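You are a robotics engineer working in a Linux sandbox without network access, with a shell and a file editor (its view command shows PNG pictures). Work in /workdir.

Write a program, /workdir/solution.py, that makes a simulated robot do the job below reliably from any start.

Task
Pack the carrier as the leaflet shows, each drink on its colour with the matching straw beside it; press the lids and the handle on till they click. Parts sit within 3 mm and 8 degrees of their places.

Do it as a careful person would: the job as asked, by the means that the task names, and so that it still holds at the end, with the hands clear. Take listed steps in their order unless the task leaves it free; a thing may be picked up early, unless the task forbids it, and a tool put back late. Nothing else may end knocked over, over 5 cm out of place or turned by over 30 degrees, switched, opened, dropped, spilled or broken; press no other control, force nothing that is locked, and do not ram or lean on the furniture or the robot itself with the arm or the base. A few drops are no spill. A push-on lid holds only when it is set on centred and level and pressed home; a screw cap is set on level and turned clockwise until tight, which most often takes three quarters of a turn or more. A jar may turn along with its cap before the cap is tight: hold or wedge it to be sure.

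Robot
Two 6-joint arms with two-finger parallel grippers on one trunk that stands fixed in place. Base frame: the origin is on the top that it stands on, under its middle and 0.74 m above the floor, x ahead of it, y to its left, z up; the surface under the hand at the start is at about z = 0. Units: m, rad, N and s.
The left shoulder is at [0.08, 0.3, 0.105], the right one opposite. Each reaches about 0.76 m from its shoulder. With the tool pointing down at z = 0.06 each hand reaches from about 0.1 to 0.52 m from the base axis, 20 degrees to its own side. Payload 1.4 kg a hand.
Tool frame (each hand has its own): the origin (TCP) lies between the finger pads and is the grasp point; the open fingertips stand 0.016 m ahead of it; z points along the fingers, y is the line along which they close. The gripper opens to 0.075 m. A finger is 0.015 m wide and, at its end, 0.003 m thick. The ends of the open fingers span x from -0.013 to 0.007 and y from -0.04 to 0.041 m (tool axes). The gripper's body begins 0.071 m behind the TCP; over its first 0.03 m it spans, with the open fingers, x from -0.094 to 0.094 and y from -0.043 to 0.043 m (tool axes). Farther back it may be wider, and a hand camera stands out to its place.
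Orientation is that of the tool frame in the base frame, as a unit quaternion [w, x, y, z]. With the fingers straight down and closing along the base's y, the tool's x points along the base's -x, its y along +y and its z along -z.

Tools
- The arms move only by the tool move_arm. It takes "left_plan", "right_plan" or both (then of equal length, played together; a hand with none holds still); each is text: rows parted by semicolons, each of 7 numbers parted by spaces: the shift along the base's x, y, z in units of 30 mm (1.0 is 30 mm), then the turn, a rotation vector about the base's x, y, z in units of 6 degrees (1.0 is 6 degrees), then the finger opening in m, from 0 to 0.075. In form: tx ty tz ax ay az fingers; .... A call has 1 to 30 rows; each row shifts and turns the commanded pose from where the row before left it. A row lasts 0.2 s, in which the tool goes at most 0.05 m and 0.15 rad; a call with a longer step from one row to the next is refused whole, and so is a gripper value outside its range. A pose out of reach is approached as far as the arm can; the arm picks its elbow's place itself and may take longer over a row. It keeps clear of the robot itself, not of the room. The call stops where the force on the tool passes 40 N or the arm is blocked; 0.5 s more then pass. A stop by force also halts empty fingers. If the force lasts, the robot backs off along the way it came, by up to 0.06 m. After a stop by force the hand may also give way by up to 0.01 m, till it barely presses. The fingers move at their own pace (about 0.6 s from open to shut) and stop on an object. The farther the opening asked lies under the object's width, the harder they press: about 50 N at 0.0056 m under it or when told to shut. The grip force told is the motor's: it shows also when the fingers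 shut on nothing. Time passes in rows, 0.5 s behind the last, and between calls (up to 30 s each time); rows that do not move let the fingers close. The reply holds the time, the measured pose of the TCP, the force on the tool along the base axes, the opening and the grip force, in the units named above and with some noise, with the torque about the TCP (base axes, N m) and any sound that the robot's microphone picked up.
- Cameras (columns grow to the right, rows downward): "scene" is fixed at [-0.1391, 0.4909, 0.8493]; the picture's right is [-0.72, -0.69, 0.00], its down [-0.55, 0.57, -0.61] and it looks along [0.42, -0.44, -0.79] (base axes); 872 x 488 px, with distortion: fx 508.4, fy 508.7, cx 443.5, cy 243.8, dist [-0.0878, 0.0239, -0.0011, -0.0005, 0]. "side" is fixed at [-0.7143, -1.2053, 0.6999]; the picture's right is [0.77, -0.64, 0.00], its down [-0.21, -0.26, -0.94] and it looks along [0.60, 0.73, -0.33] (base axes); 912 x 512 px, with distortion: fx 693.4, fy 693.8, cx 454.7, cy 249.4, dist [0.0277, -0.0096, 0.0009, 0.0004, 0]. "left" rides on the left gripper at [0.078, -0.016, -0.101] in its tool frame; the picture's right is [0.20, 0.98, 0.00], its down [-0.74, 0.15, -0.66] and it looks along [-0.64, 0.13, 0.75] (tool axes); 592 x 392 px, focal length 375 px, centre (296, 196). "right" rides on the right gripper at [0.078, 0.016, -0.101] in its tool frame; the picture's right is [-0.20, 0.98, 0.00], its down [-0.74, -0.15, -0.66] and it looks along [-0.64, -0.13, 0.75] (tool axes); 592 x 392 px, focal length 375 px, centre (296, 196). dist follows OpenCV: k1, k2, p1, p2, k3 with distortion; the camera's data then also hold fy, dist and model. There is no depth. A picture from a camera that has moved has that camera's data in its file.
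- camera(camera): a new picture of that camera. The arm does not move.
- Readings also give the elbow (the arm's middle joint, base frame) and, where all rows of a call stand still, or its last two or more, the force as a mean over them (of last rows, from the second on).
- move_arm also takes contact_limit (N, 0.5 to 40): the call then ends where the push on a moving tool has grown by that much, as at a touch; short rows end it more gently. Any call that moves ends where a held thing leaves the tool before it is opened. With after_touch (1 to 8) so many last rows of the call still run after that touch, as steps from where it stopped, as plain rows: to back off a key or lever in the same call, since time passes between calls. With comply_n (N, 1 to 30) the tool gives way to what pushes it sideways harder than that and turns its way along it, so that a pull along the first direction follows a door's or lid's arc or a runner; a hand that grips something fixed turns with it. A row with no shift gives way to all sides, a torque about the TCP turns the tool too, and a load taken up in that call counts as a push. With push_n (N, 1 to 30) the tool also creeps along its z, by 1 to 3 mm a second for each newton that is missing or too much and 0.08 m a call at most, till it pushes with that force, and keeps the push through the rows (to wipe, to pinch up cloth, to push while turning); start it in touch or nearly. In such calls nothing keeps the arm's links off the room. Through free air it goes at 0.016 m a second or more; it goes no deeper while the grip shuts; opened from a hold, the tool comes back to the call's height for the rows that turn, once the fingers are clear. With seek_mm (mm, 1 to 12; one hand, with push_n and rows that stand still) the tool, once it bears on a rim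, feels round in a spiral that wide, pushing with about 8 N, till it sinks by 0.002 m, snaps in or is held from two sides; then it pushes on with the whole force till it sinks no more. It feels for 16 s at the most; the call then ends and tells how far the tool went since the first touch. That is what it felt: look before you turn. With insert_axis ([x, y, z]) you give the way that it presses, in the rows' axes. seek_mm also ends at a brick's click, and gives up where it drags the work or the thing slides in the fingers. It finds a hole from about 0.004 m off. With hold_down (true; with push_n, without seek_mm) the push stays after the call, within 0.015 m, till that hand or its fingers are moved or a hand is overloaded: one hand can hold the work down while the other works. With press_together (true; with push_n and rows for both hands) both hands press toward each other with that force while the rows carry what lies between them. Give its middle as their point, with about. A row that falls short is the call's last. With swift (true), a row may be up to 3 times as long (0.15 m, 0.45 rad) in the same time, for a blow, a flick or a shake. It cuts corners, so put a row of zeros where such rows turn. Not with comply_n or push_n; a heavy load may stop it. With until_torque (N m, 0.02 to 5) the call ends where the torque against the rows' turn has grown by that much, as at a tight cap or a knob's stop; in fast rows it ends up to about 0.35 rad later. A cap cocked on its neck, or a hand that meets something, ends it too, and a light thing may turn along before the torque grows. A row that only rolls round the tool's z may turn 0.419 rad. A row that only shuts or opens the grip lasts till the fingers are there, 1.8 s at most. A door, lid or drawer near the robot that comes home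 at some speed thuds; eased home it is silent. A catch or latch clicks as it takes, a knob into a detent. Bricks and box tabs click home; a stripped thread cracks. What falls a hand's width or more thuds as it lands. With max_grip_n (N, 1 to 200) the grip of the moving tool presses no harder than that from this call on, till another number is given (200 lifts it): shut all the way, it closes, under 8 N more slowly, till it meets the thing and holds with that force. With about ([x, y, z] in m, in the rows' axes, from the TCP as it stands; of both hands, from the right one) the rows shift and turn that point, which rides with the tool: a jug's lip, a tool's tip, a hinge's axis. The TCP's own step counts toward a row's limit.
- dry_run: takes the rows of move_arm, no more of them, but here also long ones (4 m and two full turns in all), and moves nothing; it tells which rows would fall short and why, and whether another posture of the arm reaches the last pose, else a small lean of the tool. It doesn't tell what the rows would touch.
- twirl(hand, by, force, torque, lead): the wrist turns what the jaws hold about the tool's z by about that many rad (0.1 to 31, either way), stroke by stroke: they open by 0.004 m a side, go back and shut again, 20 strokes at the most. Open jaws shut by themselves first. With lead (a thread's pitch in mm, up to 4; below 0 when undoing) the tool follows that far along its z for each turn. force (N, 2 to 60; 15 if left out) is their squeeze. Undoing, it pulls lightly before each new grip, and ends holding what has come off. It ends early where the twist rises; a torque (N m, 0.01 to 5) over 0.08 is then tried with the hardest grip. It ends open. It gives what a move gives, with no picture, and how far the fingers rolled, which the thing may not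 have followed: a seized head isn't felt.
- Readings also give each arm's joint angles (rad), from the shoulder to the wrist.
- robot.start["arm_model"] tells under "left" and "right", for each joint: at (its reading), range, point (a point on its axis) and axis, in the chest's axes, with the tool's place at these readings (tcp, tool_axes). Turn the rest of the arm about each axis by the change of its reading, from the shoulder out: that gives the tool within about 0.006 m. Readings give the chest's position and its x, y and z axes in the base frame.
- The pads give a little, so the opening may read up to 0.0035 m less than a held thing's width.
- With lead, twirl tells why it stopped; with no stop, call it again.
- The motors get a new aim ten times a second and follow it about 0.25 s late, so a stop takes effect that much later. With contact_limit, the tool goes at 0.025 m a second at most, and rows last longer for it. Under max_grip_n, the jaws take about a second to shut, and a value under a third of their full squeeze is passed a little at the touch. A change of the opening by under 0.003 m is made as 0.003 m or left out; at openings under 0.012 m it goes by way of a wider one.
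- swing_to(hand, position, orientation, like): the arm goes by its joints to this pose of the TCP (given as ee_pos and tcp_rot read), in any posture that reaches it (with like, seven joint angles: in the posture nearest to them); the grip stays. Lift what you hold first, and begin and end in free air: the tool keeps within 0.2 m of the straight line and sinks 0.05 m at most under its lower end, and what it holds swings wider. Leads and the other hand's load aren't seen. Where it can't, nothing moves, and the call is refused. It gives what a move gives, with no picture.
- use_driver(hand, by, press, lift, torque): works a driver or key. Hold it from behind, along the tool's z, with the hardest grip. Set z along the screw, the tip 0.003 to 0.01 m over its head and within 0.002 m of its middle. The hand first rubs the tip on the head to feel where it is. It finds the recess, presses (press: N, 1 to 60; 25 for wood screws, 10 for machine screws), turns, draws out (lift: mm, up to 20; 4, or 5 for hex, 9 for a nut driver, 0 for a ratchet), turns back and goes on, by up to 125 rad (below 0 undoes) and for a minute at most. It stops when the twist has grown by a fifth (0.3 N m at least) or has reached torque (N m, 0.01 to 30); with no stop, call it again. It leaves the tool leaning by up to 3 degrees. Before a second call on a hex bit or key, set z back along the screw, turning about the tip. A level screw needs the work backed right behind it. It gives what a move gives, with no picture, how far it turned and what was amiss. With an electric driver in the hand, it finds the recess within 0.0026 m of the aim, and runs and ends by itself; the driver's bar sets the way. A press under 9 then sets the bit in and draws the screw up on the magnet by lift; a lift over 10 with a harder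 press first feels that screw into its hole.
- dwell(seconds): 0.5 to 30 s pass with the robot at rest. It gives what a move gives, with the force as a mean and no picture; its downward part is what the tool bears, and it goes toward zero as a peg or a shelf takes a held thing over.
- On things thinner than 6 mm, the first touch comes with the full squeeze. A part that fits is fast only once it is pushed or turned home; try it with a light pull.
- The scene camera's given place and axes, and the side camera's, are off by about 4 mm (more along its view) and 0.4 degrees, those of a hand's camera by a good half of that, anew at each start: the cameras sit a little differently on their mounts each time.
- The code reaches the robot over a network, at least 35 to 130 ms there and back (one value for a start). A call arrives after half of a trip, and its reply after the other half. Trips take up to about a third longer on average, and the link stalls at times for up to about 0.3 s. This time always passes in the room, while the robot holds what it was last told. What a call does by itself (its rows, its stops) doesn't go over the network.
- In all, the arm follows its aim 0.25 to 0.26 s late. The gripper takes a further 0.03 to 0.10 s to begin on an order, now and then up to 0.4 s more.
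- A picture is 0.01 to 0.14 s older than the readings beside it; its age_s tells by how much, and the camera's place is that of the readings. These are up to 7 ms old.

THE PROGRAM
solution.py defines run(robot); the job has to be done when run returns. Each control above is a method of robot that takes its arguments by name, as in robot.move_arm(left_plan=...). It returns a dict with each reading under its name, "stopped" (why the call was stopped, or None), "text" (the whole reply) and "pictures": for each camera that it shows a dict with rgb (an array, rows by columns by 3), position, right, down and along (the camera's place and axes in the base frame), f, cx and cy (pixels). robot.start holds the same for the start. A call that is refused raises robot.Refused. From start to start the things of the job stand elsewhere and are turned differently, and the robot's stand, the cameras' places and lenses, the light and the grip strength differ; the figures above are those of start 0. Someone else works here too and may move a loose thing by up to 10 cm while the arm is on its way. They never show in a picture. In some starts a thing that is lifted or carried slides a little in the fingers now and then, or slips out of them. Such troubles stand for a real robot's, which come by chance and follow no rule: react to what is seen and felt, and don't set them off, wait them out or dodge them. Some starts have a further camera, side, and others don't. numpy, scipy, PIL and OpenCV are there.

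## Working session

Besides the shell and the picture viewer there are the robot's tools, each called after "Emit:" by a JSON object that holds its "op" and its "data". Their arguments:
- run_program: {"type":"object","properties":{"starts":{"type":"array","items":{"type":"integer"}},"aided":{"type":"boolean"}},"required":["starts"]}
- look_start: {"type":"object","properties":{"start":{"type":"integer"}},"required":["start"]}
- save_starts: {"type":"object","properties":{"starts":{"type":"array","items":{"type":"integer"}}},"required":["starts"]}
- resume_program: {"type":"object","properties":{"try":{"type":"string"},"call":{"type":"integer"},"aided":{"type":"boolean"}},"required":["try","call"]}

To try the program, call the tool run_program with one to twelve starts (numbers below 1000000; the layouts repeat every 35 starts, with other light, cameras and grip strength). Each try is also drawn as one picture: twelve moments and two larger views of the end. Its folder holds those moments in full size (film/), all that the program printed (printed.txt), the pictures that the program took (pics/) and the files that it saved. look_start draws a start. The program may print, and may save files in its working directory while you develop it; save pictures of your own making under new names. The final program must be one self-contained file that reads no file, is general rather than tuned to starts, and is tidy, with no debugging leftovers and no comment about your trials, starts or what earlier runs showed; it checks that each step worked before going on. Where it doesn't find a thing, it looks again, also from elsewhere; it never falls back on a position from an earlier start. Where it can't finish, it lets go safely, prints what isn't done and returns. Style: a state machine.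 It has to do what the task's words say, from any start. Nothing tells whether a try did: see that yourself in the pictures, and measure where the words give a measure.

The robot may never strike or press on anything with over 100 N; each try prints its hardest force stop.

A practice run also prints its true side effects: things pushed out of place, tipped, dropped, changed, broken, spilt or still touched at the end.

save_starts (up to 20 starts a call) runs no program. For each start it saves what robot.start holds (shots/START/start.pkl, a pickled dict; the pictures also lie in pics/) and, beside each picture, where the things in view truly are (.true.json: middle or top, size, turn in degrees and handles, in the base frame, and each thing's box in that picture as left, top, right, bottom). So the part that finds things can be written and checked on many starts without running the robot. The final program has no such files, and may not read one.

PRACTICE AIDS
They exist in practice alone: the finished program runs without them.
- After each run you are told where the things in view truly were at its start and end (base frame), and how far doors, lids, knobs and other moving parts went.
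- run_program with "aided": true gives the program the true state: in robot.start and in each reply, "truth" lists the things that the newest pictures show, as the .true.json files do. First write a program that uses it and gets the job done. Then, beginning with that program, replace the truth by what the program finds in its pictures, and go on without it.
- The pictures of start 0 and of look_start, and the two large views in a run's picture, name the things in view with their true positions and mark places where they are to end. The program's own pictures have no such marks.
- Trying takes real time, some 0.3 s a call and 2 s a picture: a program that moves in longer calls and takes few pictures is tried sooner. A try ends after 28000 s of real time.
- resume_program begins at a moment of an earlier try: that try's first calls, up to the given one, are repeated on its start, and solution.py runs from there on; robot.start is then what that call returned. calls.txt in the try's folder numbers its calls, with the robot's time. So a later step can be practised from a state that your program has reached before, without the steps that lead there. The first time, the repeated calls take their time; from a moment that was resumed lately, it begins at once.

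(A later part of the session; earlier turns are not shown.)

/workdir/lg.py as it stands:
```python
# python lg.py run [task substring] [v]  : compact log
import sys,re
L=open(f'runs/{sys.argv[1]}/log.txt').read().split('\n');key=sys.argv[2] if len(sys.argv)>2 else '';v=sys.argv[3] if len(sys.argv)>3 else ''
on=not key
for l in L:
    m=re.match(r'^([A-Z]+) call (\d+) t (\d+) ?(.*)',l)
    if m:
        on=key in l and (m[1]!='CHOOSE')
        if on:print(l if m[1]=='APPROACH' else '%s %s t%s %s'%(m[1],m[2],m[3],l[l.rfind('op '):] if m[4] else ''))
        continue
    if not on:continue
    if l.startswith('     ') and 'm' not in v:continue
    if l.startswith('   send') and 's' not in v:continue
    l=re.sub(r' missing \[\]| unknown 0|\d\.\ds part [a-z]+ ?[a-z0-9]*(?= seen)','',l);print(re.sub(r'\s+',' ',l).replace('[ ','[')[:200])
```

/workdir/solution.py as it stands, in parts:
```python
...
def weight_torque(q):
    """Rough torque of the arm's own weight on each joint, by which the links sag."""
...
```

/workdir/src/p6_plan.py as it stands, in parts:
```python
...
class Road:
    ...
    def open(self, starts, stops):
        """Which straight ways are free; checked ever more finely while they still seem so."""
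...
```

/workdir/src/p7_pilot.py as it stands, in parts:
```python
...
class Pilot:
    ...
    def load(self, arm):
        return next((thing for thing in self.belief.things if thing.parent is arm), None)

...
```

```bash
cd /workdir && python lg.py 012_start1 "pink straw" s | head -120; cat src_bak1/p8_job.py | sed -n '/def on_align/,/def on_release/p'
```

```text
APPROACH call 397 t 631 pink straw right lean 53 grip (0, 0, 115)  op 22.9
 look 114 right seen 1 true [470. -285. 78.] tilt 0 yaw -90.0 err-vs-host [-0.9 -1. 0.3]
 look 115 right seen 1 true [470. -285. 78.] tilt 0 yaw -90.0 err-vs-host [-0.8 -1. 0.3]
GRASP 404 t642 op 31.9
 look 116 right seen 0 true [470. -285. 78.] tilt 0 yaw -90.0 err-vs-host [-0.8 -1.1 0.3]
 settle 3 steps [2.9 -1.2 6.3] [0. -1.2 -0.1] -> [-0. 0.8 0.3] [0.2 0.3 0.3] 0.9
LIFT 409 t647 op 11.0
 send 11 tcp [487.2 -288. 170.6] lag [-0.3 -19. -24.3 25.2 2.7 8. ] F [0.3 0.9 -3.6] op 11.0
 look 117 right seen 1 true [470. -284. 130.] tilt 0 yaw -90.0 err-vs-host [-0.3 -1.6 0.1] | off [444.9 -4.4 46.9] tilt 0.6 doubt [2.4 0.8 1. ]
CARRY 411 t649 op 11.0
ALIGN 414 t659 op 11.0
 look 118 right seen 1 true [457. 159. 142.] tilt 1 yaw -28.0 err-vs-host [0.2 0.2 -0.3] | off [-1. 3.3 58.5] tilt 1.0 doubt [2.2 0.9 1.3]
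 look 119 right seen 1 true [456. 158. 117.] tilt 0 yaw -28.0 err-vs-host [0.3 -0.5 -0.5] | off [1.6 1.3 33.3] tilt 0.1 doubt [2. 0.9 1.3]
 look 120 left seen 1 true [455. 158. 117.] tilt 0 yaw -28.0 err-vs-host [1.1 -0.7 -0.5] | off [1.8 1. 33.3] tilt 0.1 doubt [0.8 0.8 1.3]
 settle 8 steps [-0.7 2.4 7. ] [0.6 -0.5 0.1] -> [-1.4 -1.2 -4.5] [-0.5 0.6 -0.6] 3.3
INSERT 428 t678 op 11.0
 send 8 tcp [474.7 159.9 159.5] lag [3. 20.5 -0.5 -4.9 -3.8 7.8] F [-0.3 -0.9 2.2] op 11.0
 look 121 right seen 1 true [457. 162. 120.] tilt 1 yaw -28.0 err-vs-host [-0.1 -0.5 -0.3] | off [-3.5 2.9 36.5] tilt 0.9 doubt [0.8 0.8 1.3]
ALIGN 430 t681 op 11.0
 look 122 right seen 1 true [457. 162. 120.] tilt 1 yaw -28.0 err-vs-host [-0.1 -0.5 -0.4] | off [-3.4 2.8 36.4] tilt 0.9 doubt [0.8 0.8 1.3]
 look 123 right seen 1 true [457. 162. 121.] tilt 1 yaw -28.0 err-vs-host [0.2 -0.9 -0.8] | off [-3.1 3.2 37. ] tilt 1.0 doubt [0.8 0.8 1.3]
 look 124 left seen 1 true [457. 162. 122.] tilt 1 yaw -28.0 err-vs-host [0.3 -1. -0.7] | off [-3. 3.4 38.2] tilt 1.0 doubt [0.6 0.7 0.6]
 settle 8 steps [-2.8 -2.6 2.1] [-0.3 0.2 -0. ] -> [-0.1 -0.2 -2.4] [-0.4 -0.4 0.6] 1.3
INSERT 444 t699 op 11.0
 send 8 tcp [473.8 158. 160.2] lag [-1.6 19.9 -2.9 14.1 -2.9 -12. ] F [-2. -2.2 -0.1] op 11.0
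 look 125 right seen 1 true [455. 161. 121.] tilt 1 yaw -28.0 err-vs-host [0.7 -1.4 0.3] | off [-1.6 0.6 38.1] tilt 0.7 doubt [0.6 0.7 0.7]
ALIGN 446 t701 op 11.0
 look 126 right seen 1 true [455. 161. 121.] tilt 1 yaw -28.0 err-vs-host [0.7 -1.4 0.2] | off [-1.6 0.6 38. ] tilt 0.7 doubt [0.6 0.7 0.7]
 look 127 right seen 1 true [455. 160. 120.] tilt 1 yaw -28.0 err-vs-host [0.9 -1.2 1.5] | off [-0.4 1.3 38.3] tilt 0.5 doubt [0.6 0.7 0.7]
 look 128 left seen 1 true [455. 160. 121.] tilt 1 yaw -28.0 err-vs-host [0.9 -1.1 0.1] | off [-0.6 1.3 37.9] tilt 0.6 doubt [0.5 0.7 0.6]
 settle 4 steps [-1.2 -1.5 2.4] [-0. -0.2 0.1] -> [-0.8 -0.5 -0.7] [-0. 0.2 -0. ] 1.2
INSERT 456 t716 op 11.0
 send 7 tcp [473.2 159.5 163.8] lag [1.9 24.4 -5.3 -4.6 -0.7 -4. ] F [-2.7 -2.6 0.2] op 11.0
 look 129 right seen 1 true [456. 161. 124.] tilt 2 yaw -28.0 err-vs-host [-0.1 0.1 0.4] | off [-3.3 2.4 41.2] tilt 1.4 doubt [0.5 0.7 0.6]
ALIGN 458 t718 op 11.0
 look 130 right seen 1 true [456. 161. 124.] tilt 2 yaw -28.0 err-vs-host [-0.1 0.1 0.3] | off [-3.3 2.4 41.1] tilt 1.3 doubt [0.5 0.7 0.6]
 look 131 right seen 1 true [456. 162. 124.] tilt 2 yaw -28.0 err-vs-host [0.3 -1.3 0.3] | off [-2.9 2.8 41.1] tilt 1.3 doubt [0.6 0.7 0.6]
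 look 132 left seen 1 true [456. 161. 124.] tilt 1 yaw -28.0 err-vs-host [0.3 -0.2 0.3] | off [-3.1 2.9 41.1] tilt 1.4 doubt [0.4 0.7 0.5]
 settle 4 steps [-2.4 -2.3 -0.8] [-0.5 0.5 -0.2] -> [0.1 0.2 -0.7] [-0.3 -0.6 0.4] 0.6
INSERT 468 t733 op 11.0
 send 7 tcp [474.2 159.1 160.3] lag [-0.7 15.6 -4.5 4.5 4.5 7.2] F [-2.8 -3.3 0. ] op 11.0
 look 133 right seen 1 true [454. 162. 120.] tilt 1 yaw -28.0 err-vs-host [1.7 -1.4 0.8] | off [-2.9 0.1 37.6] tilt 1.1 doubt [0.5 0.7 0.5]
SETBACK the part doesn't go in
RECOVER 470 t734 op 11.0
SURVEY 472 t737 op 11.0
CARRY 472 t737 op 11.0
ALIGN 473 t738 op 11.0
 look 134 right seen 1 true [455. 161. 141.] tilt 1 yaw -28.0 err-vs-host [0.7 -1.3 -0.3] | off [-2.1 1.5 57.5] tilt 1.1 doubt [0.5 0.7 0.6]
 look 135 right seen 1 true [455. 159. 121.] tilt 1 yaw -28.0 err-vs-host [1.4 -1.6 0.2] | off [0.9 1.7 38. ] tilt 0.5 doubt [0.6 0.7 0.7]
 look 136 left seen 1 true [455. 159. 121.] tilt 1 yaw -28.0 err-vs-host [1.5 -1.5 0.2] | off [0.7 1.8 38. ] tilt 0.5 doubt [0.4 0.7 0.5]
 settle 3 steps [-1.4 1.3 2.3] [-0. -0.3 0.3] -> [-0.1 -0.2 0.3] [-0.3 0.2 -0.9] 0.4
INSERT 482 t753 op 11.0
 send 7 tcp [472. 158.7 161.8] lag [-1.6 20.5 3.4 -2.6 12.2 -7.8] F [-3.2 -3.1 -0.8] op 11.0
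 look 137 right seen 1 true [453. 161. 122.] tilt 1 yaw -26.0 err-vs-host [1.3 -0.8 0.2] | off [-2.4 0.3 39. ] tilt 1.0 doubt [0.4 0.7 0.5]
ALIGN 484 t755 op 11.0
 look 138 right seen 1 true [453. 161. 122.] tilt 1 yaw -26.0 err-vs-host [1.3 -0.8 0.2] | off [-2.4 0.2 39. ] tilt 1.0 doubt [0.4 0.7 0.5]
 look 139 right seen 1 true [456. 160. 121.] tilt 1 yaw -27.0 err-vs-host [0.6 -0.9 0.6] | off [-0.8 2.5 38.4] tilt 0.8 doubt [0.5 0.7 0.6]
 look 140 left seen 1 true [456. 160. 121.] tilt 1 yaw -27.0 err-vs-host [0.7 -0.9 0.5] | off [-0.8 2.5 38.3] tilt 0.8 doubt [0.4 0.6 0.5]
 settle 5 steps [-2.1 -0.3 2. ] [-0. 0.1 -0.3] -> [0. 0.5 -1.9] [-0.2 -0.2 0. ] 1.2
INSERT 495 t771 op 11.0
 send 8 tcp [471.7 158.7 162. ] lag [3.3 19.7 0. 3.7 10.4 -4.8] F [-4.4 -4.1 -0.9] op 11.0
 look 141 right seen 1 true [453. 161. 122.] tilt 1 yaw -27.0 err-vs-host [0.8 -1.1 0.2] | off [-1.8 -0.9 39. ] tilt 0.6 doubt [0.4 0.6 0.5]
ALIGN 497 t774 op 11.0
 look 142 right seen 1 true [453. 161. 122.] tilt 1 yaw -27.0 err-vs-host [0.8 -1.1 0.2] | off [-1.8 -0.9 39. ] tilt 0.6 doubt [0.4 0.6 0.5]
 look 143 right seen 1 true [455. 160. 122.] tilt 1 yaw -28.0 err-vs-host [0.1 -1.3 0.2] | off [-0.3 0.6 39. ] tilt 0.5 doubt [0.5 0.7 0.6]
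 look 144 left seen 1 true [454. 160. 122.] tilt 1 yaw -28.0 err-vs-host [1.1 -1.1 0.3] | off [-0.6 0.7 39.1] tilt 0.6 doubt [0.4 0.6 0.5]
 settle 2 steps [-1.5 0.7 1.2] [0.1 -0.1 0. ] -> [0.1 0.3 0.6] [0. -0. -0.1] 0.5
INSERT 505 t786 op 11.0
 send 7 tcp [471.3 160.2 156.8] lag [0.8 12.5 7.1 -8.2 16.9 -6.8] F [-5.2 -4.6 -2.4] op 11.0
 look 145 right seen 1 true [454. 161. 117.] tilt 0 yaw -27.0 err-vs-host [-0.7 0.3 -0. ] | off [-2.7 -1.2 33.8] tilt 0.3 doubt [0.4 0.6 0.5]
ALIGN 507 t788 op 11.0
 look 146 right seen 1 true [454. 161. 117.] tilt 0 yaw -27.0 err-vs-host [-0.5 0.2 -0.1] | off [-2.7 -1.1 33.7] tilt 0.3 doubt [0.4 0.6 0.5]
 look 147 right seen 1 true [454. 161. 121.] tilt 1 yaw -28.0 err-vs-host [0.4 -1.1 0.4] | off [-1.7 0.2 38.3] tilt 0.7 doubt [0.4 0.7 0.5]
 look 148 left seen 1 true [454. 161. 122.] tilt 1 yaw -28.0 err-vs-host [0.6 -1.2 -0.3] | off [-1.7 0.4 38.5] tilt 0.8 doubt [0.4 0.6 0.5]
 settle 0 steps [-0. 0.3 1.8] [-0.1 0.1 -0.2] -> [-0. 0.3 1.8] [-0.1 0.1 -0.2] 1.0
INSERT 513 t800 op 11.0
 send 7 tcp [472.5 159.3 161.3] lag [-3.7 16.5 -9.1 9.6 -3.9 7.3] F [-7.2 -6.7 -3.8] op 11.0
 look 149 right seen 1 true [454. 161. 121.] tilt 1 yaw -28.0 err-vs-host [0.5 -0.5 0.6] | off [-2.3 0.1 38.4] tilt 0.7 doubt [0.4 0.6 0.5]
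SETBACK the part doesn't go in
RECOVER 515 t802 op 11.0
SURVEY 517 t805 op 11.0
CARRY 517 t805 op 11.0
ALIGN 518 t806 op 11.0
 look 150 right seen 1 true [454. 162. 144.] tilt 2 yaw -28.0 err-vs-host [1.1 -1.4 0.3] | off [-3.2 1.5 61.1] tilt 1.5 doubt [0.5 0.6 0.6]
 look 151 right seen 1 true [454. 161. 120.] tilt 1 yaw -28.0 err-vs-host [0.2 -1.3 0.2] | off [-1.5 -0.4 37. ] tilt 0.5 doubt [0.5 0.7 0.7]
 settle 8 steps [0.9 -0.8 3.3] [0. -0.3 -0. ] -> [0.7 0.1 -4.6] [-0.4 0.2 0.4] 2.5
INSERT 529 t815 op 11.0
 send 8 tcp [472.1 158.4 159.5] lag [-1.6 18.9 0.8 -4. -2.2 -9.2] F [-2.9 -2.7 1.1] op 11.0
 look 152 right seen 1 true [454. 160. 120.] tilt 1 yaw -28.0 err-vs-host [-0. -0.2 -0.1] | off [-1.5 -0.5 36.7] tilt 0.5 doubt [0.5 0.7 0.7]
ALIGN 531 t817 op 11.0
 look 153 right seen 1 true [454. 160. 120.] tilt 1 yaw -28.0 err-vs-host [-0.1 -0.2 -0.2] | off [-1.5 -0.6 36.6] tilt 0.5 doubt [0.5 0.7 0.7]
 look 154 right seen 1 true [454. 160. 124.] tilt 1 yaw -28.0 err-vs-host [-0. -0.2 -0. ] | off [-2. -0.2 40.8] tilt 0.9 doubt [0.5 0.7 0.7]
 look 155 left seen 1 true [454. 160. 124.] tilt 1 yaw -28.0 err-vs-host [0. -0.4 0.2] | off [-1.8 -0.2 41. ] tilt 0.9 doubt [0.4 0.7 0.5]
 settle 8 steps [0.7 -1.2 -0.7] [-0.3 -0. 0.1] -> [-0.8 0.4 0.9] [0.2 0. 0.6] 1.3
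INSERT 545 t835 op 11.0
 send 7 tcp [472.9 159. 161.9] lag [-2.1 27.9 -4.8 5.8 -2.4 10.2] F [-0.1 0.1 2. ] op 11.0
 look 156 right seen 1 true [455. 160. 122.] tilt 1 yaw -28.0 err-vs-host [0.1 0.3 0.1] | off [-1.9 0.7 38.9] tilt 0.6 doubt [0.4 0.7 0.6]
ALIGN 547 t837 op 11.0
 look 157 right seen 1 true [455. 160. 122.] tilt 1 yaw -28.0 err-vs-host [0.1 0.3 0. ] | off [-1.8 0.7 38.8] tilt 0.5 doubt [0.4 0.7 0.6]
 look 158 right seen 1 true [454. 161. 122.] tilt 1 yaw -28.0 err-vs-host [1.6 -2. 0.1] | off [-0.9 1. 38.9] tilt 0.6 doubt [0.5 0.7 0.6]
 look 159 left seen 1 true [454. 161. 122.] tilt 1 yaw -28.0 err-vs-host [1.6 -2. -0.1] | off [-0.9 0.9 38.7] tilt 0.6 doubt [0.4 0.6 0.5]
 settle 4 steps [-0.6 0.2 1.6] [-0.1 -0.3 0.1] -> [-0.1 0.8 1. ] [-0.1 -0.1 -0.2] 1.2
INSERT 557 t851 op 11.0
 send 7 tcp [473.7 159.8 161.5] lag [-0.3 23.4 5. -7.4 8.9 -5.8] F [0.9 -0.2 2.2] op 11.0
 look 160 right seen 1 true [455. 163. 122.] tilt 1 yaw -27.0 err-vs-host [0.8 -1.6 -0.4] | off [-3.6 2. 38.5] tilt 1.1 doubt [0.4 0.6 0.5]
ALIGN 559 t853 op 11.0
 look 161 right seen 1 true [455. 163. 122.] tilt 1 yaw -27.0 err-vs-host [0.8 -1.6 -0.4] | off [-3.6 1.9 38.4] tilt 1.1 doubt [0.4 0.6 0.5]
 look 162 right seen 1 true [454. 161. 121.] tilt 1 yaw -28.0 err-vs-host [1.1 -1. -0.2] | off [-1.8 0.9 37.7] tilt 0.7 doubt [0.4 0.7 0.5]
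 look 163 left seen 1 true [455. 161. 123.] tilt 1 yaw -28.0 err-vs-host [0.3 -1. -2. ] | off [-1.8 1.1 37.8] tilt 0.8 doubt [0.4 0.6 0.5]
 settle 2 steps [-1. -0.1 2.5] [-0.1 0.1 -0.2] -> [-0.2 -0.1 -1.1] [-0.4 -0.1 0.4] 0.7
INSERT 567 t868 op 11.0
 send 8 tcp [474. 158.6 164.9] lag [0.3 25.2 -1.4 4.6 -4.1 11.3] F [-0.2 -0.1 2.2] op 11.0
 look 164 right seen 1 true [455. 162. 125.] tilt 1 yaw -28.0 err-vs-host [0.9 -2.1 -0. ] | off [-2.2 1.3 41.8] tilt 1.0 doubt [0.4 0.6 0.5]
SETBACK the part doesn't go in
RECOVER 569 t870 op 11.0
SURVEY 571 t872 op 11.0
CARRY 571 t872 op 11.0
ALIGN 574 t882 op 11.0
 look 165 right seen 1 true [471. -281. 128.] tilt 1 yaw -90.0 err-vs-host [-1.5 -0.8 -0.4] | off [0.7 4.1 49.3] tilt 0.2 doubt [4.5 3.3 0.6]
 look 166 right seen 1 true [471. -282. 121.] tilt 2 yaw -90.0 err-vs-host [-1.9 -0.7 -0.7] | off [1.5 3.3 42.1] tilt 1.2 doubt [4.5 3.3 0.6]
    def on_align(self):
        """Measures the part against its seat, with the other hand's camera too if need be, and centres it."""
        arm, part, host = self.arm, self.part, self.task.host
        self.belief.look(arm)
        if not self.holding():
            return self.setback("the part has left the fingers")
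        if self.carrier.missing or norm(self.offset(self.task)[0]) > 0.02:
            return self.setback("the seat isn't where it was")
        self.pilot.slide(arm, self.seat_pose(part.kind.depth + 0.004))
        self.belief.look(arm)
        if norm(self.belief.doubt(part, host)[:2]) > 0.9 * MM or self.entries > 0:
            targets = apply(self.seat(self.task) @ pose(part.kind.depth * UP), part.kind.foot)
            line_of_sight = unit(targets.mean(0) - self.belief.camera(arm)[:3, 3])
            self.pilot.inspect([self.other], targets, (0.15, 0.3), shuns=line_of_sight)
        self.settle_over_seat(part.kind.depth + 0.003)
        return State.INSERT

    def on_insert(self):
        arm, kind = self.arm, self.part.kind
        self.entries += 1
        self.pilot.slide(arm, self.seat_pose(-0.003), SLOW / 2)
        self.belief.look(arm)
        sideways, up, tilt, _ = self.offset(self.task)
        if up > kind.depth - 0.004 and not kind.press:
            if self.entries > 5:
                return self.setback("the part doesn't go in")
            self.pilot.slide(arm, self.seat_pose(kind.depth + 0.006))
            return State.ALIGN
        return State.PRESS if kind.press else State.RELEASE

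    def on_press(self):
        arm, kind = self.arm, self.part.kind
        arm.heard, start = "", arm.aim.copy()
        strain = self.pilot.push(arm, self.in_hand()[:3, 3], -UP * kind.press)
        for share in np.linspace(0.25, 1, 7):
            arm.send(np.linspace(arm.aim, start + share * strain, 4)[1:])
            if "snap" in arm.heard and kind is LID:
                break
        arm.relax()
        self.belief.look(arm)
        return State.RELEASE

    def on_release(self):
```

```bash
cd /workdir && cat > an24.py <<'E'
import pickle,sys,numpy as np
np.set_printoptions(precision=1,suppress=True,linewidth=200)
C=pickle.load(open(f'runs/{sys.argv[1]}/calls.pkl','rb'))
a,b=int(sys.argv[2]),int(sys.argv[3]);prev={}
for c in C:
    if a<=c['n']<=b:
        p=prev.get(c['side'])
        print(c['n'],c['state'],c['side'],c['rows'],'dq',(c['q']-c['q0'])*1000,'daim',(c['aim']-p['aim'])*1000,'lag',(c['aim']-c['q'])*1000,'F',c['F'])
    prev[c['side']]=c
E
python an24.py 012_start1 432 470; python an24.py 012_start29 106 131
```

```text
432 ALIGN right 2 dq [-4.2 -5.5  2.7  2.  -2.  -1.5] daim [ -9.6 -59.5   0.   23.    0.    0. ] lag [ -2.5 -35.4  -1.3  17.9  -3.9   7.7] F [4.5 4.7 0.6]
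434 ALIGN left 22 dq [-765.3  458.    66.7  328.8 -679.8 1219.7] daim [-775.6  475.1   94.6  360.2 -700.5 1247.8] lag [ -1.3  16.9   1.1  15.6 -16.1  17.3] F [-0.4  0.1  2.1]
436 ALIGN left 22 dq [  769.1  -451.4   -74.3  -323.    674.  -1216.3] daim [  776.9  -476.6   -93.8  -361.7   701.9 -1248.7] lag [  6.9  -6.3 -20.9 -20.8   9.4 -14.6] F [ 1.6 -0.9 -2. ]
437 ALIGN right 1 dq [ 0.3 -5.5  0.8  9.7 -2.8 -1.4] daim [ 0. -4.  0.  5.  0.  0.] lag [ -2.3 -35.6  -1.5  15.9  -3.8   7.8] F [ 2.9  3.  -1.2]
438 ALIGN right 1 dq [-0.8 -0.3  0.1  0.2  0.1  7. ] daim [0.  0.  0.  0.  0.  9.5] lag [ -1.5 -35.4  -1.5  15.7  -3.9  10.3] F [4.7 4.8 1.1]
439 ALIGN right 1 dq [ 0.  -0.2  0.   0.1  0.   1. ] daim [0.  0.  0.  0.  0.  5.4] lag [ -1.5 -35.1  -1.6  15.5  -3.9  14.7] F [4.4 4.7 0.2]
440 ALIGN right 1 dq [ 0.1 -0.1 -0.   0.1  0.   9. ] daim [0. 0. 0. 0. 0. 4.] lag [ -1.6 -35.   -1.6  15.5  -3.9   9.6] F [5.5 5.1 0.8]
441 ALIGN right 1 dq [-0.1 -5.9  1.7 -0.9 -0.2 -0.1] daim [  0.    0.    0.    0.    0.  -20.6] lag [ -1.5 -29.1  -3.2  16.4  -3.8 -10.9] F [6.4 7.5 2.1]
442 ALIGN right 1 dq [-0.3  0.2 -2.2  1.7 -0.1 -3. ] daim [ 0.  34.6  0.   0.   0.  -4. ] lag [ -1.2   5.3  -1.1  14.6  -3.6 -11.9] F [1.4 2.  3.1]
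443 ALIGN right 1 dq [ 0.4  0.3  0.1 -0.   0.1  0. ] daim [0. 4. 0. 0. 0. 0.] lag [ -1.6   9.   -1.2  14.7  -3.7 -11.9] F [1.3 1.4 0.9]
444 ALIGN right 1 dq [-0.4  0.7  2.   0.6  0.  -2. ] daim [ 0.  4.  0.  0.  0. -4.] lag [ -1.2  12.3  -3.1  14.   -3.8 -13.9] F [-3.2 -3.3 -0.4]
445 INSERT right 8 dq [ 0.4  8.6 -0.3 -0.1 -0.9 -2. ] daim [ 0.  16.1  0.   0.   0.   0. ] lag [ -1.6  19.9  -2.9  14.1  -2.9 -12. ] F [-2.  -2.2 -0.1]
448 ALIGN right 2 dq [  3.6  -7.8   9.2  -3.1  -0.8 -11.7] daim [ 10.2 -60.7  23.2 -30.    0.   -6.1] lag [  5.  -35.8  15.7 -12.1  -4.   -8.1] F [7.1 6.4 2.3]
450 ALIGN left 21 dq [-790.7  404.5  159.1  263.7 -691.1  882.9] daim [-794.   429.2  185.8  303.1 -721.1  918.4] lag [  3.6  18.5   5.8  18.7 -20.7  20.9] F [1.  0.7 1.7]
452 ALIGN left 21 dq [ 791.4 -409.4 -152.6 -265.1  685.1 -881.3] daim [ 792.  -430.  -186.  -301.5  720.2 -916.6] lag [  5.6   0.1 -30.8 -15.9  11.7 -13. ] F [-0.3 -0.4 -2.1]
453 ALIGN right 1 dq [  0.8 -15.   22.9   1.9  -2.4  -2.6] daim [ 0.  -4.   0.  26.5  0.   0. ] lag [  3.9 -26.1  -5.8  14.   -3.8  -6. ] F [6.7 6.3 2. ]
454 ALIGN right 1 dq [ 0.3  1.2 -1.2 -4.  -0.9  2. ] daim [  0.    0.    0.  -34.7   0.    0. ] lag [  3.6 -27.3  -4.6 -16.8  -2.8  -8. ] F [ 2.   0.4 -1.1]
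455 ALIGN right 1 dq [-0.1  0.1 -1.7 -1.7 -0.  -2. ] daim [ 0.   0.  -9.8  0.   0.   0. ] lag [  3.7 -27.4 -12.7 -15.1  -2.8  -6. ] F [ 0.  -0.1 -1.6]
456 ALIGN right 1 dq [-0.1  0.5 -7.1 -0.4  0.9 -2. ] daim [ 0.  -6.3  0.   0.   0.   0. ] lag [  3.8 -34.2  -5.6 -14.7  -3.7  -4. ] F [ 0.3 -0.6 -3. ]
457 INSERT right 7 dq [  1.9   4.7  -0.2 -10.1  -3.   -0. ] daim [ 0.  63.3  0.   0.   0.   0. ] lag [ 1.9 24.4 -5.3 -4.6 -0.7 -4. ] F [-2.7 -2.6  0.2]
460 ALIGN right 2 dq [-5.4 -2.2  2.8  1.9  3.1 -1.1] daim [ -9.9   0.  -10.1  26.2  15.2  15.6] lag [ -2.5  23.7 -14.1  20.3   9.3  11.6] F [-2.3 -1.6 -0.5]
462 ALIGN left 19 dq [-796.7  469.8  115.   238.4 -703.7  598.8] daim [-801.1  491.1  148.2  274.5 -736.9  635.3] lag [  1.2  21.4   2.4  20.3 -21.6  23.5] F [ 0.3 -0.4  2.2]
464 ALIGN left 19 dq [ 795.  -459.6 -132.6 -230.3  706.2 -602.1] daim [ 801.4 -491.4 -148.2 -275.2  736.7 -636.2] lag [  8.5  -7.5 -16.2 -22.8   6.8  -8.8] F [ 0.9 -0.7 -3. ]
465 ALIGN right 1 dq [-0.9  5.6 -3.3 13.9 -1.4 -0.3] daim [0. 0. 0. 5. 0. 0.] lag [-1.7 16.1 -8.7 13.   9.4  9.6] F [-7.8 -7.6 -3.2]
466 ALIGN right 1 dq [-1.1 -3.4  2.   4.2  3.9  7. ] daim [  0.  -51.6   0.    0.    0.    8.6] lag [ -0.5 -32.1 -10.7   8.8   5.4  11.2] F [-1.9 -0.1 -3.3]
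467 ALIGN right 1 dq [-0.4 -1.1  0.1  1.7 -0.2  1.9] daim [ 0.  0. -7.  0.  0.  4.] lag [ -0.1 -31.  -17.9   7.1   5.6  13.2] F [ 1.9  2.2 -3.3]
468 ALIGN right 1 dq [  0.3   1.3 -13.2   2.2   0.1   5. ] daim [ 0.  0. -7.  0.  0.  4.] lag [ -0.4 -32.3 -11.7   4.9   5.5  12.2] F [-1.1 -0.4 -3.8]
469 INSERT right 7 dq [ 0.3 12.6 -7.2  0.5  1.   5. ] daim [ 0.  60.5  0.   0.   0.   0. ] lag [-0.7 15.6 -4.5  4.5  4.5  7.2] F [-2.8 -3.3  0. ]
106 CARRY left 9 dq [-218.9  267.2  -17.9 -134.4    0.5   50.1] daim [-213.5  282.8  -38.6 -141.5    0.    55.9] lag [ -2.5  20.6 -34.1  -9.7 -10.   17.3] F [-1.9  4.1 -3.2]
108 ALIGN left 3 dq [ -1.9  -6.   50.2 -58.4   1.3  -1.4] daim [  0.  -52.5  85.7 -63.4   0.   -0.8] lag [ -2.4 -25.2  -0.5 -13.2  -9.9  16.5] F [ 5.  -5.8  0.3]
110 ALIGN left 1 dq [-1.5  1.3 -2.6 -2.4 -0.9 -6.4] daim [  0.   -7.4   0.   -9.4   0.  -29.7] lag [ -2.4 -32.2  -0.4 -19.8  -7.9  -8.1] F [ 5.6 -4.9 -0.4]
111 ALIGN left 1 dq [-0.3 -8.5 -0.2 -7.6 -0.1  4. ] daim [ 0.  -4.   0.  -5.   0.  27.6] lag [ -2.  -27.7  -0.2 -17.2  -7.8  15.5] F [ 3.5 -5.5  0.4]
112 ALIGN left 1 dq [ 0.  -0.9  0.9 -1.8  0.  10. ] daim [0.  0.  0.  0.  0.  8.8] lag [ -2.1 -26.8  -1.1 -15.4  -7.8  14.3] F [ 1.7 -3.8 -0.9]
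113 ALIGN left 1 dq [-0.8  0.  -0.6  1.4  1.7  3.9] daim [ 0.  -4.   0.  23.6  0.   4. ] lag [ -1.3 -30.9  -0.5   6.8  -9.5  14.4] F [ 4.4 -4.1 -1.2]
114 ALIGN left 1 dq [ 1.5 -9.7  6.5 -0.  -1.4  1.2] daim [0. 0. 0. 5. 0. 4.] lag [ -2.8 -21.1  -7.   11.8  -8.1  17.2] F [ 5.1 -6.1  0.8]
115 INSERT left 8 dq [-0.2 27.   1.2  6.2 -2.1  7. ] daim [ 0.  73.3  0.   0.   0.   0. ] lag [-2.6 25.2 -8.2  5.6 -6.  10.3] F [-1.2  1.5  0.2]
118 ALIGN left 3 dq [-1.4 -3.3 -1.3 -1.3  3.4 -7.3] daim [  0.  -60.5 -16.8   0.   20.3 -28.1] lag [ -1.9 -31.7 -23.7   6.2  10.5 -12.8] F [ 0.6 -0.5 -4. ]
120 ALIGN right 22 dq [1488.5 -181.4  598.8   20.1  156.7 -565.1] daim [1509.4 -186.8  634.1   44.5  172.7 -575.1] lag [ 13.5 -15.6  20.8   7.6   6.5  -4.6] F [3.7 0.2 1.7]
121 ALIGN right 3 dq [ 97.7  16.7  41.5  -5.3  10.8 -54.2] daim [ 94.6  36.5  34.1 -27.2  15.6 -58.6] lag [ 10.4   4.2  13.5 -14.3  11.3  -9. ] F [-0.3 -0.2  2.4]
123 ALIGN right 10 dq [-528.   -21.6 -229.9   59.6  -73.4  230.9] daim [-550.8  -33.5 -265.6   95.8  -89.2  241.5] lag [ -6.2  -8.5 -22.3  22.3  -9.8   7.4] F [ 0.   0.8 -4. ]
124 ALIGN right 16 dq [-1046.6   195.4  -408.6   -71.5  -102.1   394.2] daim [-1055.    213.3  -401.8  -111.8   -97.1   390.9] lag [-14.6   9.4 -15.4 -18.   -4.7   4.1] F [-1.   2.6 -3.5]
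125 ALIGN left 1 dq [-2.  -3.5 -7.6 -1.1  0.4 -8. ] daim [  0.   -9.3   0.  -31.8   0.   -4. ] lag [ -1.7 -37.  -17.8 -24.4  10.6  -9.8] F [ 0.4  0.  -4.5]
126 ALIGN left 1 dq [  0.1 -10.3  -3.4  -5.9   0.    7. ] daim [ 0.  -4.   0.   0.   0.  31.7] lag [ -1.7 -30.7 -14.4 -18.5  10.6  14.9] F [ 1.3 -1.6 -2.8]
127 ALIGN left 1 dq [ 0.2 -1.7 -0.1  1.7  2.1  9. ] daim [ 0.   0.   0.  26.7  0.   4.2] lag [ -1.9 -29.  -14.3   6.4   8.5  10.1] F [ 1.4 -2.7 -3.1]
128 ALIGN left 1 dq [-0.3  1.6  0.2  5.5  0.9 -4. ] daim [  0.   37.9   0.    5.    0.  -23.2] lag [ -1.6   7.3 -14.5   5.9   7.7  -9.1] F [-0.4  1.  -3. ]
129 INSERT left 8 dq [-1.8 26.  -0.1 -0.1  0.1  0. ] daim [ 0. 40.  0.  0.  0.  0.] lag [  0.2  21.3 -14.4   6.    7.6  -9.1] F [-2.   2.6 -2.3]
```

```bash
cd /workdir && cat > an25.py <<'E'
import pickle,sys,glob,numpy as np
import solution as S
np.set_printoptions(precision=1,suppress=True,linewidth=200)
rows=[]
for d in sorted(glob.glob('runs/01[12]_start*')):
    C=pickle.load(open(d+'/calls.pkl','rb'))
    for side in('left','right'):
        out=d[5:]+' '+side[0]
        for j in (1,2,3):
            R=[];prev=None
            for c in C:
                if c['side']!=side:continue
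                if prev is not None and c['state'] in('APPROACH','GRASP','ALIGN','LIFT'):
                    dq=(c['q']-c['q0'])[j];da=(c['aim']-prev['aim'])[j];lag=(c['aim']-c['q'])[j]
                    if abs(dq)>0.004 and dq*da>0 and abs(dq)<0.15:R.append((np.sign(dq),S.weight_torque(c['q'])[j],lag*1000,c['rows']))
                prev=c
            R=np.array(R)
            if len(R)<20:continue
            s,t,l,n=R.T
            A=np.c_[s,s*abs(t),1+0*s,t];k=np.linalg.lstsq(A,l,rcond=None)[0];A0=A[:,[0,2]];k0=np.linalg.lstsq(A0,l,rcond=None)[0]
            out+=' | j%d %s %.1f (%s %.1f) t%.1f..%.1f'%(j+1,k,np.std(l-A@k),k0,np.std(l-A0@k0),t.min(),t.max())
        print(out)
E
OMP_NUM_THREADS=1 timeout 300 python an25.py
```

```text
011_start0 l | j2 [ 2.9  2.3  0.1 -0.3] 5.2 ([15.  -3.5] 7.6) t0.7..9.8 | j3 [ 4.4  2.2 21.6 -5.8] 4.3 ([14.7 -5.4] 4.6) t4.3..5.6 | j4 [ 5.3 10.1  1.4  1.2] 4.7 ([9.4 1.4] 5.1) t-0.5..1.0
011_start0 r | j2 [9.2 1.4 0.2 0.3] 4.8 ([15.9  2. ] 6.2) t0.9..10.1 | j3 [45.6 -6.9  2.1 -1.3] 7.5 ([11.8 -4.7] 7.9) t4.5..5.7 | j4 [12.6 -0.9 -1.8 -1.3] 6.2 ([12.5 -1.9] 6.2) t-0.2..0.7
011_start1 l
011_start1 r
011_start2 l | j2 [ 6.   2.2  2.7 -1.3] 4.4 ([17.3 -4. ] 6.7) t1.0..8.7 | j3 [52.4 -8.1 -8.6  0.6] 4.0 ([13.8 -5.8] 4.4) t4.4..5.4 | j4 [ 9.4  3.6  1.5 -2.6] 4.1 ([10.4  2. ] 4.3) t-0.5..1.2
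011_start2 r | j2 [ 8.2  1.5  4.6 -0.7] 5.8 ([17.8 -0.9] 7.1) t1.3..10.8 | j3 [ 54.4  -7.7 -15.8   1.7] 6.5 ([15.1 -6.5] 7.0) t4.4..6.3 | j4 [ 16.  -17.6   0.5  -4.1] 4.3 ([12.9  0.4] 4.7) t-0.2..0.7
011_start3 l | j2 [ 8.5  1.6 -7.3  0.2] 6.5 ([19.5 -4.1] 7.5) t2.2..10.6 | j3 [ 29.8  -3.  -13.9   2.3] 9.1 ([15.9 -3.5] 9.1) t4.4..4.9 | j4 [11.5 -4.   0.1 -2.9] 4.6 ([10.5  0.9] 4.7) t-0.5..-0.0
011_start3 r
011_start4 l | j2 [ 3.5  3.2  0.8 -1.5] 3.0 ([19.3 -2. ] 6.8) t1.8..11.4 | j3 [ 75.4 -13.2  14.3  -3.4] 6.4 ([13.3 -0.1] 7.1) t4.4..5.3 | j4 [12.1  1.1 -5.1 -6.3] 3.9 ([12.8 -3.2] 4.1) t-0.5..0.4
011_start4 r
011_start5 l | j2 [ 9.8  1.5 -4.1  0.2] 3.4 ([19.7 -1.3] 4.9) t2.7..10.7 | j3 [  2.    3.1 -86.5  17.6] 5.7 ([16.3 -5.4] 6.2) t4.4..4.9 | j4 [ 15.4 -10.9  -5.2 -14.7] 4.4 ([12.3 -0.8] 5.1) t-0.6..-0.0
011_start5 r
011_start6 l | j2 [ 8.   1.4 -0.2 -0.3] 5.9 ([14.6 -2.1] 7.6) t0.5..10.2 | j3 [26.6 -2.1 20.1 -6.7] 7.1 ([ 16.7 -12.2] 7.3) t4.4..5.1 | j4 [11.8 -0.4  1.6  1.6] 6.4 ([11.8  1.8] 6.4) t-0.5..1.3
011_start6 r | j2 [ 3.9  1.9 -1.2  0.3] 4.2 ([15.3  0.3] 6.0) t2.1..9.7 | j3 [-4.3  4.2 33.3 -8.3] 5.8 ([15.3 -5.9] 6.0) t4.4..5.4 | j4 [13.   4.6  0.2 -2.2] 3.7 ([14.1  0.1] 3.9) t-0.3..1.1
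011_start7 l | j2 [ 7.9  1.5 -9.3  0.5] 7.5 ([16.3 -4.1] 9.8) t-0.4..11.5 | j3 [10.4  0.7  5.  -1.3] 8.9 ([14.  -1.7] 8.9) t4.4..6.2 | j4 [8.6 5.9 0.7 1.1] 6.4 ([10.8  0.8] 6.6) t-0.5..1.3
011_start7 r
012_start1 l | j2 [ 2.4  2.6  2.2 -1.1] 5.1 ([18.9 -6.6] 10.3) t0.8..11.1 | j3 [ 28.4  -2.7 -13.8   1.6] 6.6 ([15.1 -5.8] 6.6) t4.2..6.0 | j4 [12.   4.4 -0.6  0.8] 6.2 ([14.  -0.6] 6.4) t-0.5..1.0
012_start1 r | j2 [ 7.4  1.6 -7.1 -0. ] 5.2 ([ 19.3 -10.1] 6.7) t0.6..11.2 | j3 [25.4 -2.5 16.  -3.6] 8.1 ([12.1 -3.3] 8.4) t4.2..6.0 | j4 [12.6  1.5 -0.2  4.1] 6.0 ([13.1  1.9] 6.2) t-0.5..1.1
012_start10 l | j2 [ 7.8  1.8 -0.7 -0.5] 4.5 ([18.6 -1.3] 6.7) t-0.9..11.6 | j3 [ 17.4  -0.5 -15.9   2.2] 5.7 ([14.8 -4.9] 5.8) t4.4..6.1 | j4 [ 8.9 11.5  2.3  0.7] 5.3 ([13.6  2.4] 6.0) t-0.4..1.2
012_start10 r
012_start29 l | j2 [ 4.8  2.7  1.9 -0.7] 4.5 ([22.6 -3.4] 8.1) t2.1..11.1 | j3 [-4.9  3.9 -4.1  0.3] 7.6 ([14.5 -3. ] 7.7) t4.0..5.8 | j4 [11.4 -0.9 -5.2 -3.4] 6.1 ([11.1 -5.3] 6.3) t-0.5..1.3
012_start29 r | j2 [ 2.9  2.3 -1.2 -0.8] 4.8 ([19.1 -8.4] 9.0) t1.0..10.7 | j3 [39.  -5.1 -2.  -0.5] 7.4 ([13.3 -4.3] 7.6) t4.3..6.1 | j4 [11.5  3.8  4.1 -3.1] 5.5 ([13.2  3.2] 5.8) t-0.6..1.2
012_start7 l | j2 [ 5.9  1.8  0.1 -0.5] 4.5 ([14.7  1.2] 7.4) t-1.5..11.4 | j3 [ 16.1  -0.6 -35.    6.6] 6.6 ([12.2 -0.6] 7.2) t4.5..6.0 | j4 [ 9.5  5.8 -1.5 -2.5] 5.9 ([12.3 -1.9] 6.4) t-0.4..1.2
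012_start7 r | j2 [ 6.9  2.  -2.5  0.1] 4.1 ([14.8 -2.9] 8.9) t-1.1..9.7 | j3 [-3.4  2.9 12.5 -3.4] 7.2 ([13.3 -6.5] 7.7) t4.8..6.5 | j4 [ 8.6  6.2 -0.9 -0.6] 5.9 ([12.9 -0.3] 6.9) t0.1..1.6
```

```bash
cd /workdir && python lg.py 012_start7 "lid of the yellow" s | head -90; grep -n "TEXT" runs/012_start7/log.txt | grep -v "heard: snap" | head -20
```

```text
APPROACH call 229 t 335 lid of the yellow drink left lean 15 grip (0, 0, 28)  op 51.7
 look 68 left seen 1 true [360. -95. 14.] tilt 0 yaw -90.0 err-vs-host [-1.3 -1.1 -0.7]
 look 69 left seen 0 true [426. -118. 14.] tilt 0 yaw -88.0 err-vs-host [-67.3 21.9 -0.7] missing ['lid 2']
SETBACK the part isn't where it was
RECOVER 234 t343 op 58.7
SURVEY 237 t348 op 68.6
 look 70 left seen 1 true [426. -118. 14.] tilt 0 yaw -88.0 err-vs-host [-1.1 -1.7 -1. ]
SURVEY 240 t353 op 68.6
 look 71 left seen 1 true [426. -118. 14.] tilt 0 yaw -88.0 err-vs-host [-1.3 -1.3 -0.7]
SURVEY 242 t358 op 68.6
APPROACH call 242 t 358 lid of the yellow drink left lean 45 grip (0, 0, 28)  op 68.6
 look 72 left seen 1 true [426. -118. 14.] tilt 0 yaw -88.0 err-vs-host [-1.4 -1.1 -0.4]
 look 73 left seen 1 true [426. -118. 14.] tilt 0 yaw -88.0 err-vs-host [-1.3 -1. -0.4]
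GRASP 248 t370 op 58.7
 look 74 left seen 1 true [427. -118. 14.] tilt 0 yaw -88.0 err-vs-host [-2.2 -1. -0.4]
 settle 4 steps [3.8 -0.2 -2.3] [-0.5 0. 0.5] -> [-0.3 0.3 -1.3] [-0.4 0.9 -0.7] 1.2
LIFT 254 t375 op 39.6
 send 7 tcp [424.8 -119.5 44.7] lag [-2.5 -29.4 -23.1 19.2 -10.9 -9.2] F [1.1 0.6 -3.5] op 39.6
 look 75 left seen 1 true [428. -119. 27.] tilt 1 yaw -89.0 err-vs-host [-2.9 0.6 0.8] | off [408. 107.3 -68.3] tilt 0.6 doubt [0.9 0.6 1.6]
CARRY 256 t377 op 39.6
ALIGN 258 t386 op 39.6
 look 76 left seen 1 true [292. 278. 121.] tilt 2 yaw -55.0 err-vs-host [-1.9 -0.4 -0.6] | off [2.7 4.5 23.8] tilt 1.5 doubt [0.8 0.4 0.4]
 look 77 left seen 1 true [287. 279. 110.] tilt 3 yaw -54.0 err-vs-host [-1.3 -0.1 -0.4] | off [1.2 0.3 13.1] tilt 2.5 doubt [0.7 0.4 0.4]
 settle 8 steps [-0.2 1.2 -2.1] [0.2 0.4 0.2] -> [0.4 3.1 -1.4] [0.4 0.8 -0.7] 4.0
INSERT 269 t396 op 39.6
 send 9 tcp [293.3 276.4 117. ] lag [16.5 15.1 12.3 21. -21.9 -0.5] F [-3.1 0.9 3.9] op 39.6
 look 78 left seen 1 true [295. 278. 103.] tilt 1 yaw -53.0 err-vs-host [-0.1 -0.2 0.9] | off [2.2 3.2 7.7] tilt 4.3 doubt [1.6 0.7 1.1]
ALIGN 271 t398 op 39.6
 look 79 left seen 1 true [295. 278. 103.] tilt 2 yaw -53.0 err-vs-host [-0.3 0. 0.8] | off [2.2 3.2 7.5] tilt 3.9 doubt [1.2 0.5 0.8]
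 look 80 left seen 0 true [296. 279. 102.] tilt 4 yaw -55.0 err-vs-host [-1.6 -0.2 -0.2] | off [1.9 5.8 5.2] tilt 2.6 doubt [1.4 0.6 1. ]
 look 81 right seen 1 true [295. 279. 102.] tilt 4 yaw -55.0 err-vs-host [-0.1 -0.2 -0.1] | off [1.9 5.8 5.3] tilt 2.2 doubt [0.6 0.4 0.5]
 settle 5 steps [-5.5 1.3 5.6] [-0.8 -4.1 0.8] -> [0.4 0.3 -2. ] [-0.2 -0.7 1.5] 1.3
INSERT 284 t422 op 39.6
 send 9 tcp [295.4 278.9 114.7] lag [12.2 23.1 10.7 10.1 -13.3 6.3] F [-4.7 -1.2 5.4] op 39.6
 look 82 left seen 1 true [296. 280. 101.] tilt 9 yaw -56.0 err-vs-host [-0.6 -0.2 -1.5] | off [-0.1 1.7 3.2] tilt 6.0 doubt [2. 0.9 0.8]
PRESS 286 t425 op 39.6
 send 3 tcp [295.8 278.6 114.2] lag [12.3 31. 33.7 74.7 -20.5 3.9] F [-5. -0.2 9.2] op 39.6
 send 3 tcp [295.5 278.3 113.8] lag [12.9 37.2 44.7 106.5 -24.2 5.7] F [-3.5 0.4 10.4] op 39.6
 TEXT None ["left hand out of reach, approached as far as the arm can: row 2 (row 2: the arm would meet the robot's body; short by 0.003 m and 0.017 rad)"]
 send 3 tcp [296.7 279.2 117.8] lag [1.7 9.2 3.7 4.5 -3.2 -0.1] F [-1.1 -0.1 2.5] op 39.6
SETBACK the left arm fell short
RECOVER 290 t430 op 39.6
SURVEY 292 t432 op 39.6
CARRY 292 t432 op 39.6
ALIGN 293 t433 op 39.6
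 look 83 left seen 1 true [295. 282. 119.] tilt 4 yaw -55.0 err-vs-host [-2. 0.8 -0.4] | off [-1.6 0.7 22.3] tilt 0.7 doubt [1.4 0.7 0.6]
 look 84 left seen 1 true [295. 282. 110.] tilt 2 yaw -55.0 err-vs-host [-1.7 -0.1 0. ] | off [-0.4 1.8 13.7] tilt 2.6 doubt [1.1 0.5 0.5]
 look 85 right seen 1 true [294. 282. 110.] tilt 2 yaw -55.0 err-vs-host [-0.1 1.1 -1.2] | off [-1.2 6. 12.3] tilt 2.0 doubt [0.9 2.4 1.5]
 settle 4 steps [-5.7 -1.7 -1.3] [0.5 -3.7 0.2] -> [-0.3 -0.1 -0.8] [0. -1.4 1.8] 1.1
INSERT 305 t458 op 39.6
 send 9 tcp [292. 278.6 113.7] lag [-4.3 18.6 11.8 9.6 -1.9 2. ] F [-3. 4.2 3.5] op 39.6
 look 86 left seen 1 true [294. 280. 101.] tilt 8 yaw -58.0 err-vs-host [-3. -2.6 3. ] | off [1.6 -5.3 7.2] tilt 1.1 doubt [2.1 1. 0.7]
ALIGN 307 t460 op 39.6
 look 87 left seen 1 true [294. 280. 101.] tilt 8 yaw -58.0 err-vs-host [3.7 -2.1 2.6] | off [1.4 1.5 7.6] tilt 1.7 doubt [2.2 1. 0.7]
 look 88 left seen 1 true [293. 282. 104.] tilt 4 yaw -55.0 err-vs-host [1.7 -0.7 4.7] | off [-2. -0.2 12.4] tilt 2.1 doubt [1.5 0.7 0.7]
 look 89 right seen 1 true [293. 282. 103.] tilt 4 yaw -55.0 err-vs-host [-0.1 -2.8 1.8] | off [1.3 3. 8.3] tilt 4.4 doubt [1.2 2.3 1.7]
 settle 6 steps [-2.7 0.9 2.7] [-1.2 -6.2 0.9] -> [0.6 -0.5 0.2] [0.4 -1.1 0.1] 1.3
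INSERT 321 t485 op 39.6
 send 9 tcp [293.8 279.3 115.7] lag [3.1 24.9 12.2 41.6 2.5 3.7] F [-3.1 2.9 3.3] op 39.6
 look 90 left seen 1 true [297. 282. 103.] tilt 6 yaw -54.0 err-vs-host [-2.8 -1.3 0.5] | off [-2.1 -3.9 5.8] tilt 4.4 doubt [1.9 0.9 0.6]
ALIGN 323 t487 op 39.6
 look 91 left seen 1 true [297. 282. 103.] tilt 6 yaw -55.0 err-vs-host [-2.9 -1.2 0.6] | off [-2.1 -3.9 5.9] tilt 4.5 doubt [1.4 0.6 0.5]
 look 92 left seen 1 true [303. 279. 105.] tilt 8 yaw -54.0 err-vs-host [-0.9 -1.7 2.1] | off [-0. 1.6 9.2] tilt 1.4 doubt [1.3 0.6 0.5]
 look 93 right seen 1 true [303. 280. 105.] tilt 8 yaw -54.0 err-vs-host [0.6 -2.4 1.5] | off [-0. 2.7 8.7] tilt 1.3 doubt [0.6 0.4 0.4]
 settle 4 steps [-3.5 0.3 2.7] [0.1 -0.7 -0. ] -> [0. -0.7 -0.4] [-0.1 -0.2 -0.4] 0.9
INSERT 337 t514 op 39.6
 send 9 tcp [304.3 276.7 116.5] lag [3.3 25.7 3.6 39.2 -2.1 2.4] F [-2.8 -1.3 2.4] op 39.6
 look 94 left seen 1 true [306. 279. 102.] tilt 9 yaw -54.0 err-vs-host [-2.5 -1.5 1.1] | off [2.3 7.6 6.7] tilt 1.9 doubt [1.4 0.6 0.6]
PRESS 339 t516 op 39.6
 send 3 tcp [306.5 277.3 118.6] lag [1. 3.1 8. 4.6 0.8 3.2] F [-2. -1.3 1.6] op 39.6
RELEASE 340 t518 op 39.6
 send 1 tcp [306.6 277.8 117.2] lag [-0.3 -2.2 8.3 4.1 1.2 3.3] F [-0.9 -1.4 0.2] op 51.7
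 send 16 tcp [254.8 271.6 142.4] lag [-11.2 2.1 -20.9 18.2 16.4 -15.2] F [2.1 2.2 -2.7] op 51.7
CHECK 342 t523 op 51.7
 look 95 left seen 0 true [338. 263. 44.] tilt 110 yaw -158.0 err-vs-host [-47.2 17.4 52.3] | off [0. 0. -0.] tilt 0.0 doubt [0.7 0.7 0.3] missing ['lid 2']
 look 96 left seen 0 true [338. 263. 44.] tilt 110 yaw -158.0 err-vs-host [-51.7 18.2 52.5] | off [0. 0. 0.] tilt 0.0 doubt [0.7 0.7 0.3] missing ['lid 2']
 look 97 left seen 0 true [338. 263. 44.] tilt 110 yaw -158.0 err-vs-host [-51.6 18. 52.5] | off [0. 0. 0.] tilt 0.0 doubt [0.7 0.7 0.3] missing ['lid 2']
SETBACK the part doesn't sit in its place
SURVEY 347 t530 op 51.7
 look 98 left seen 0 true [338. 263. 44.] tilt 110 yaw -158.0 err-vs-host [-51.6 17.9 52.5] | off [0. 0. -0.] tilt 0.0 doubt [0.7 0.7 0.3] missing ['lid 2']
SURVEY 349 t532 op 51.7
 look 99 left seen 0 true [338. 263. 44.] tilt 110 yaw -158.0 err-vs-host [-51.6 17.9 52.5] | off [0. -0. 0.] tilt 0.0 doubt [0.7 0.7 0.3] missing ['lid 2']
SURVEY 351 t536 op 51.7
 look 100 left seen 0 true [338. 263. 44.] tilt 110 yaw -158.0 err-vs-host [-51.6 17.9 52.5] | off [0. 0. 0.] tilt 0.0 doubt [0.7 0.7 0.3] missing ['lid 2']
SURVEY 353 t539 op 51.7
 look 101 left seen 0 true [338. 263. 44.] tilt 110 yaw -158.0 err-vs-host [-51.6 17.9 52.5] | off [0. 0. 0.] tilt 0.0 doubt [0.7 0.7 0.3] missing ['lid 2']
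SURVEY 355 t542 op 51.7
 look 102 left seen 0 true [338. 263. 44.] tilt 110 yaw -158.0 err-vs-host [-51.6 17.8 52.5] | off [0. 0. 0.] tilt 0.0 doubt [0.7 0.7 0.3] missing ['lid 2']
SURVEY 357 t546 op 51.7
 look 103 left seen 0 true [338. 263. 44.] tilt 110 yaw -158.0 err-vs-host [-51.7 17.9 52.5] | off [0. 0. 0.] tilt 0.0 doubt [0.7 0.7 0.3] missing ['lid 2']
689:   TEXT None ["left hand out of reach, approached as far as the arm can: row 2 (row 2: the arm would meet the robot's body; short by 0.003 m and 0.017 rad)"]
```

View /workdir/runs/012_start7/film.png

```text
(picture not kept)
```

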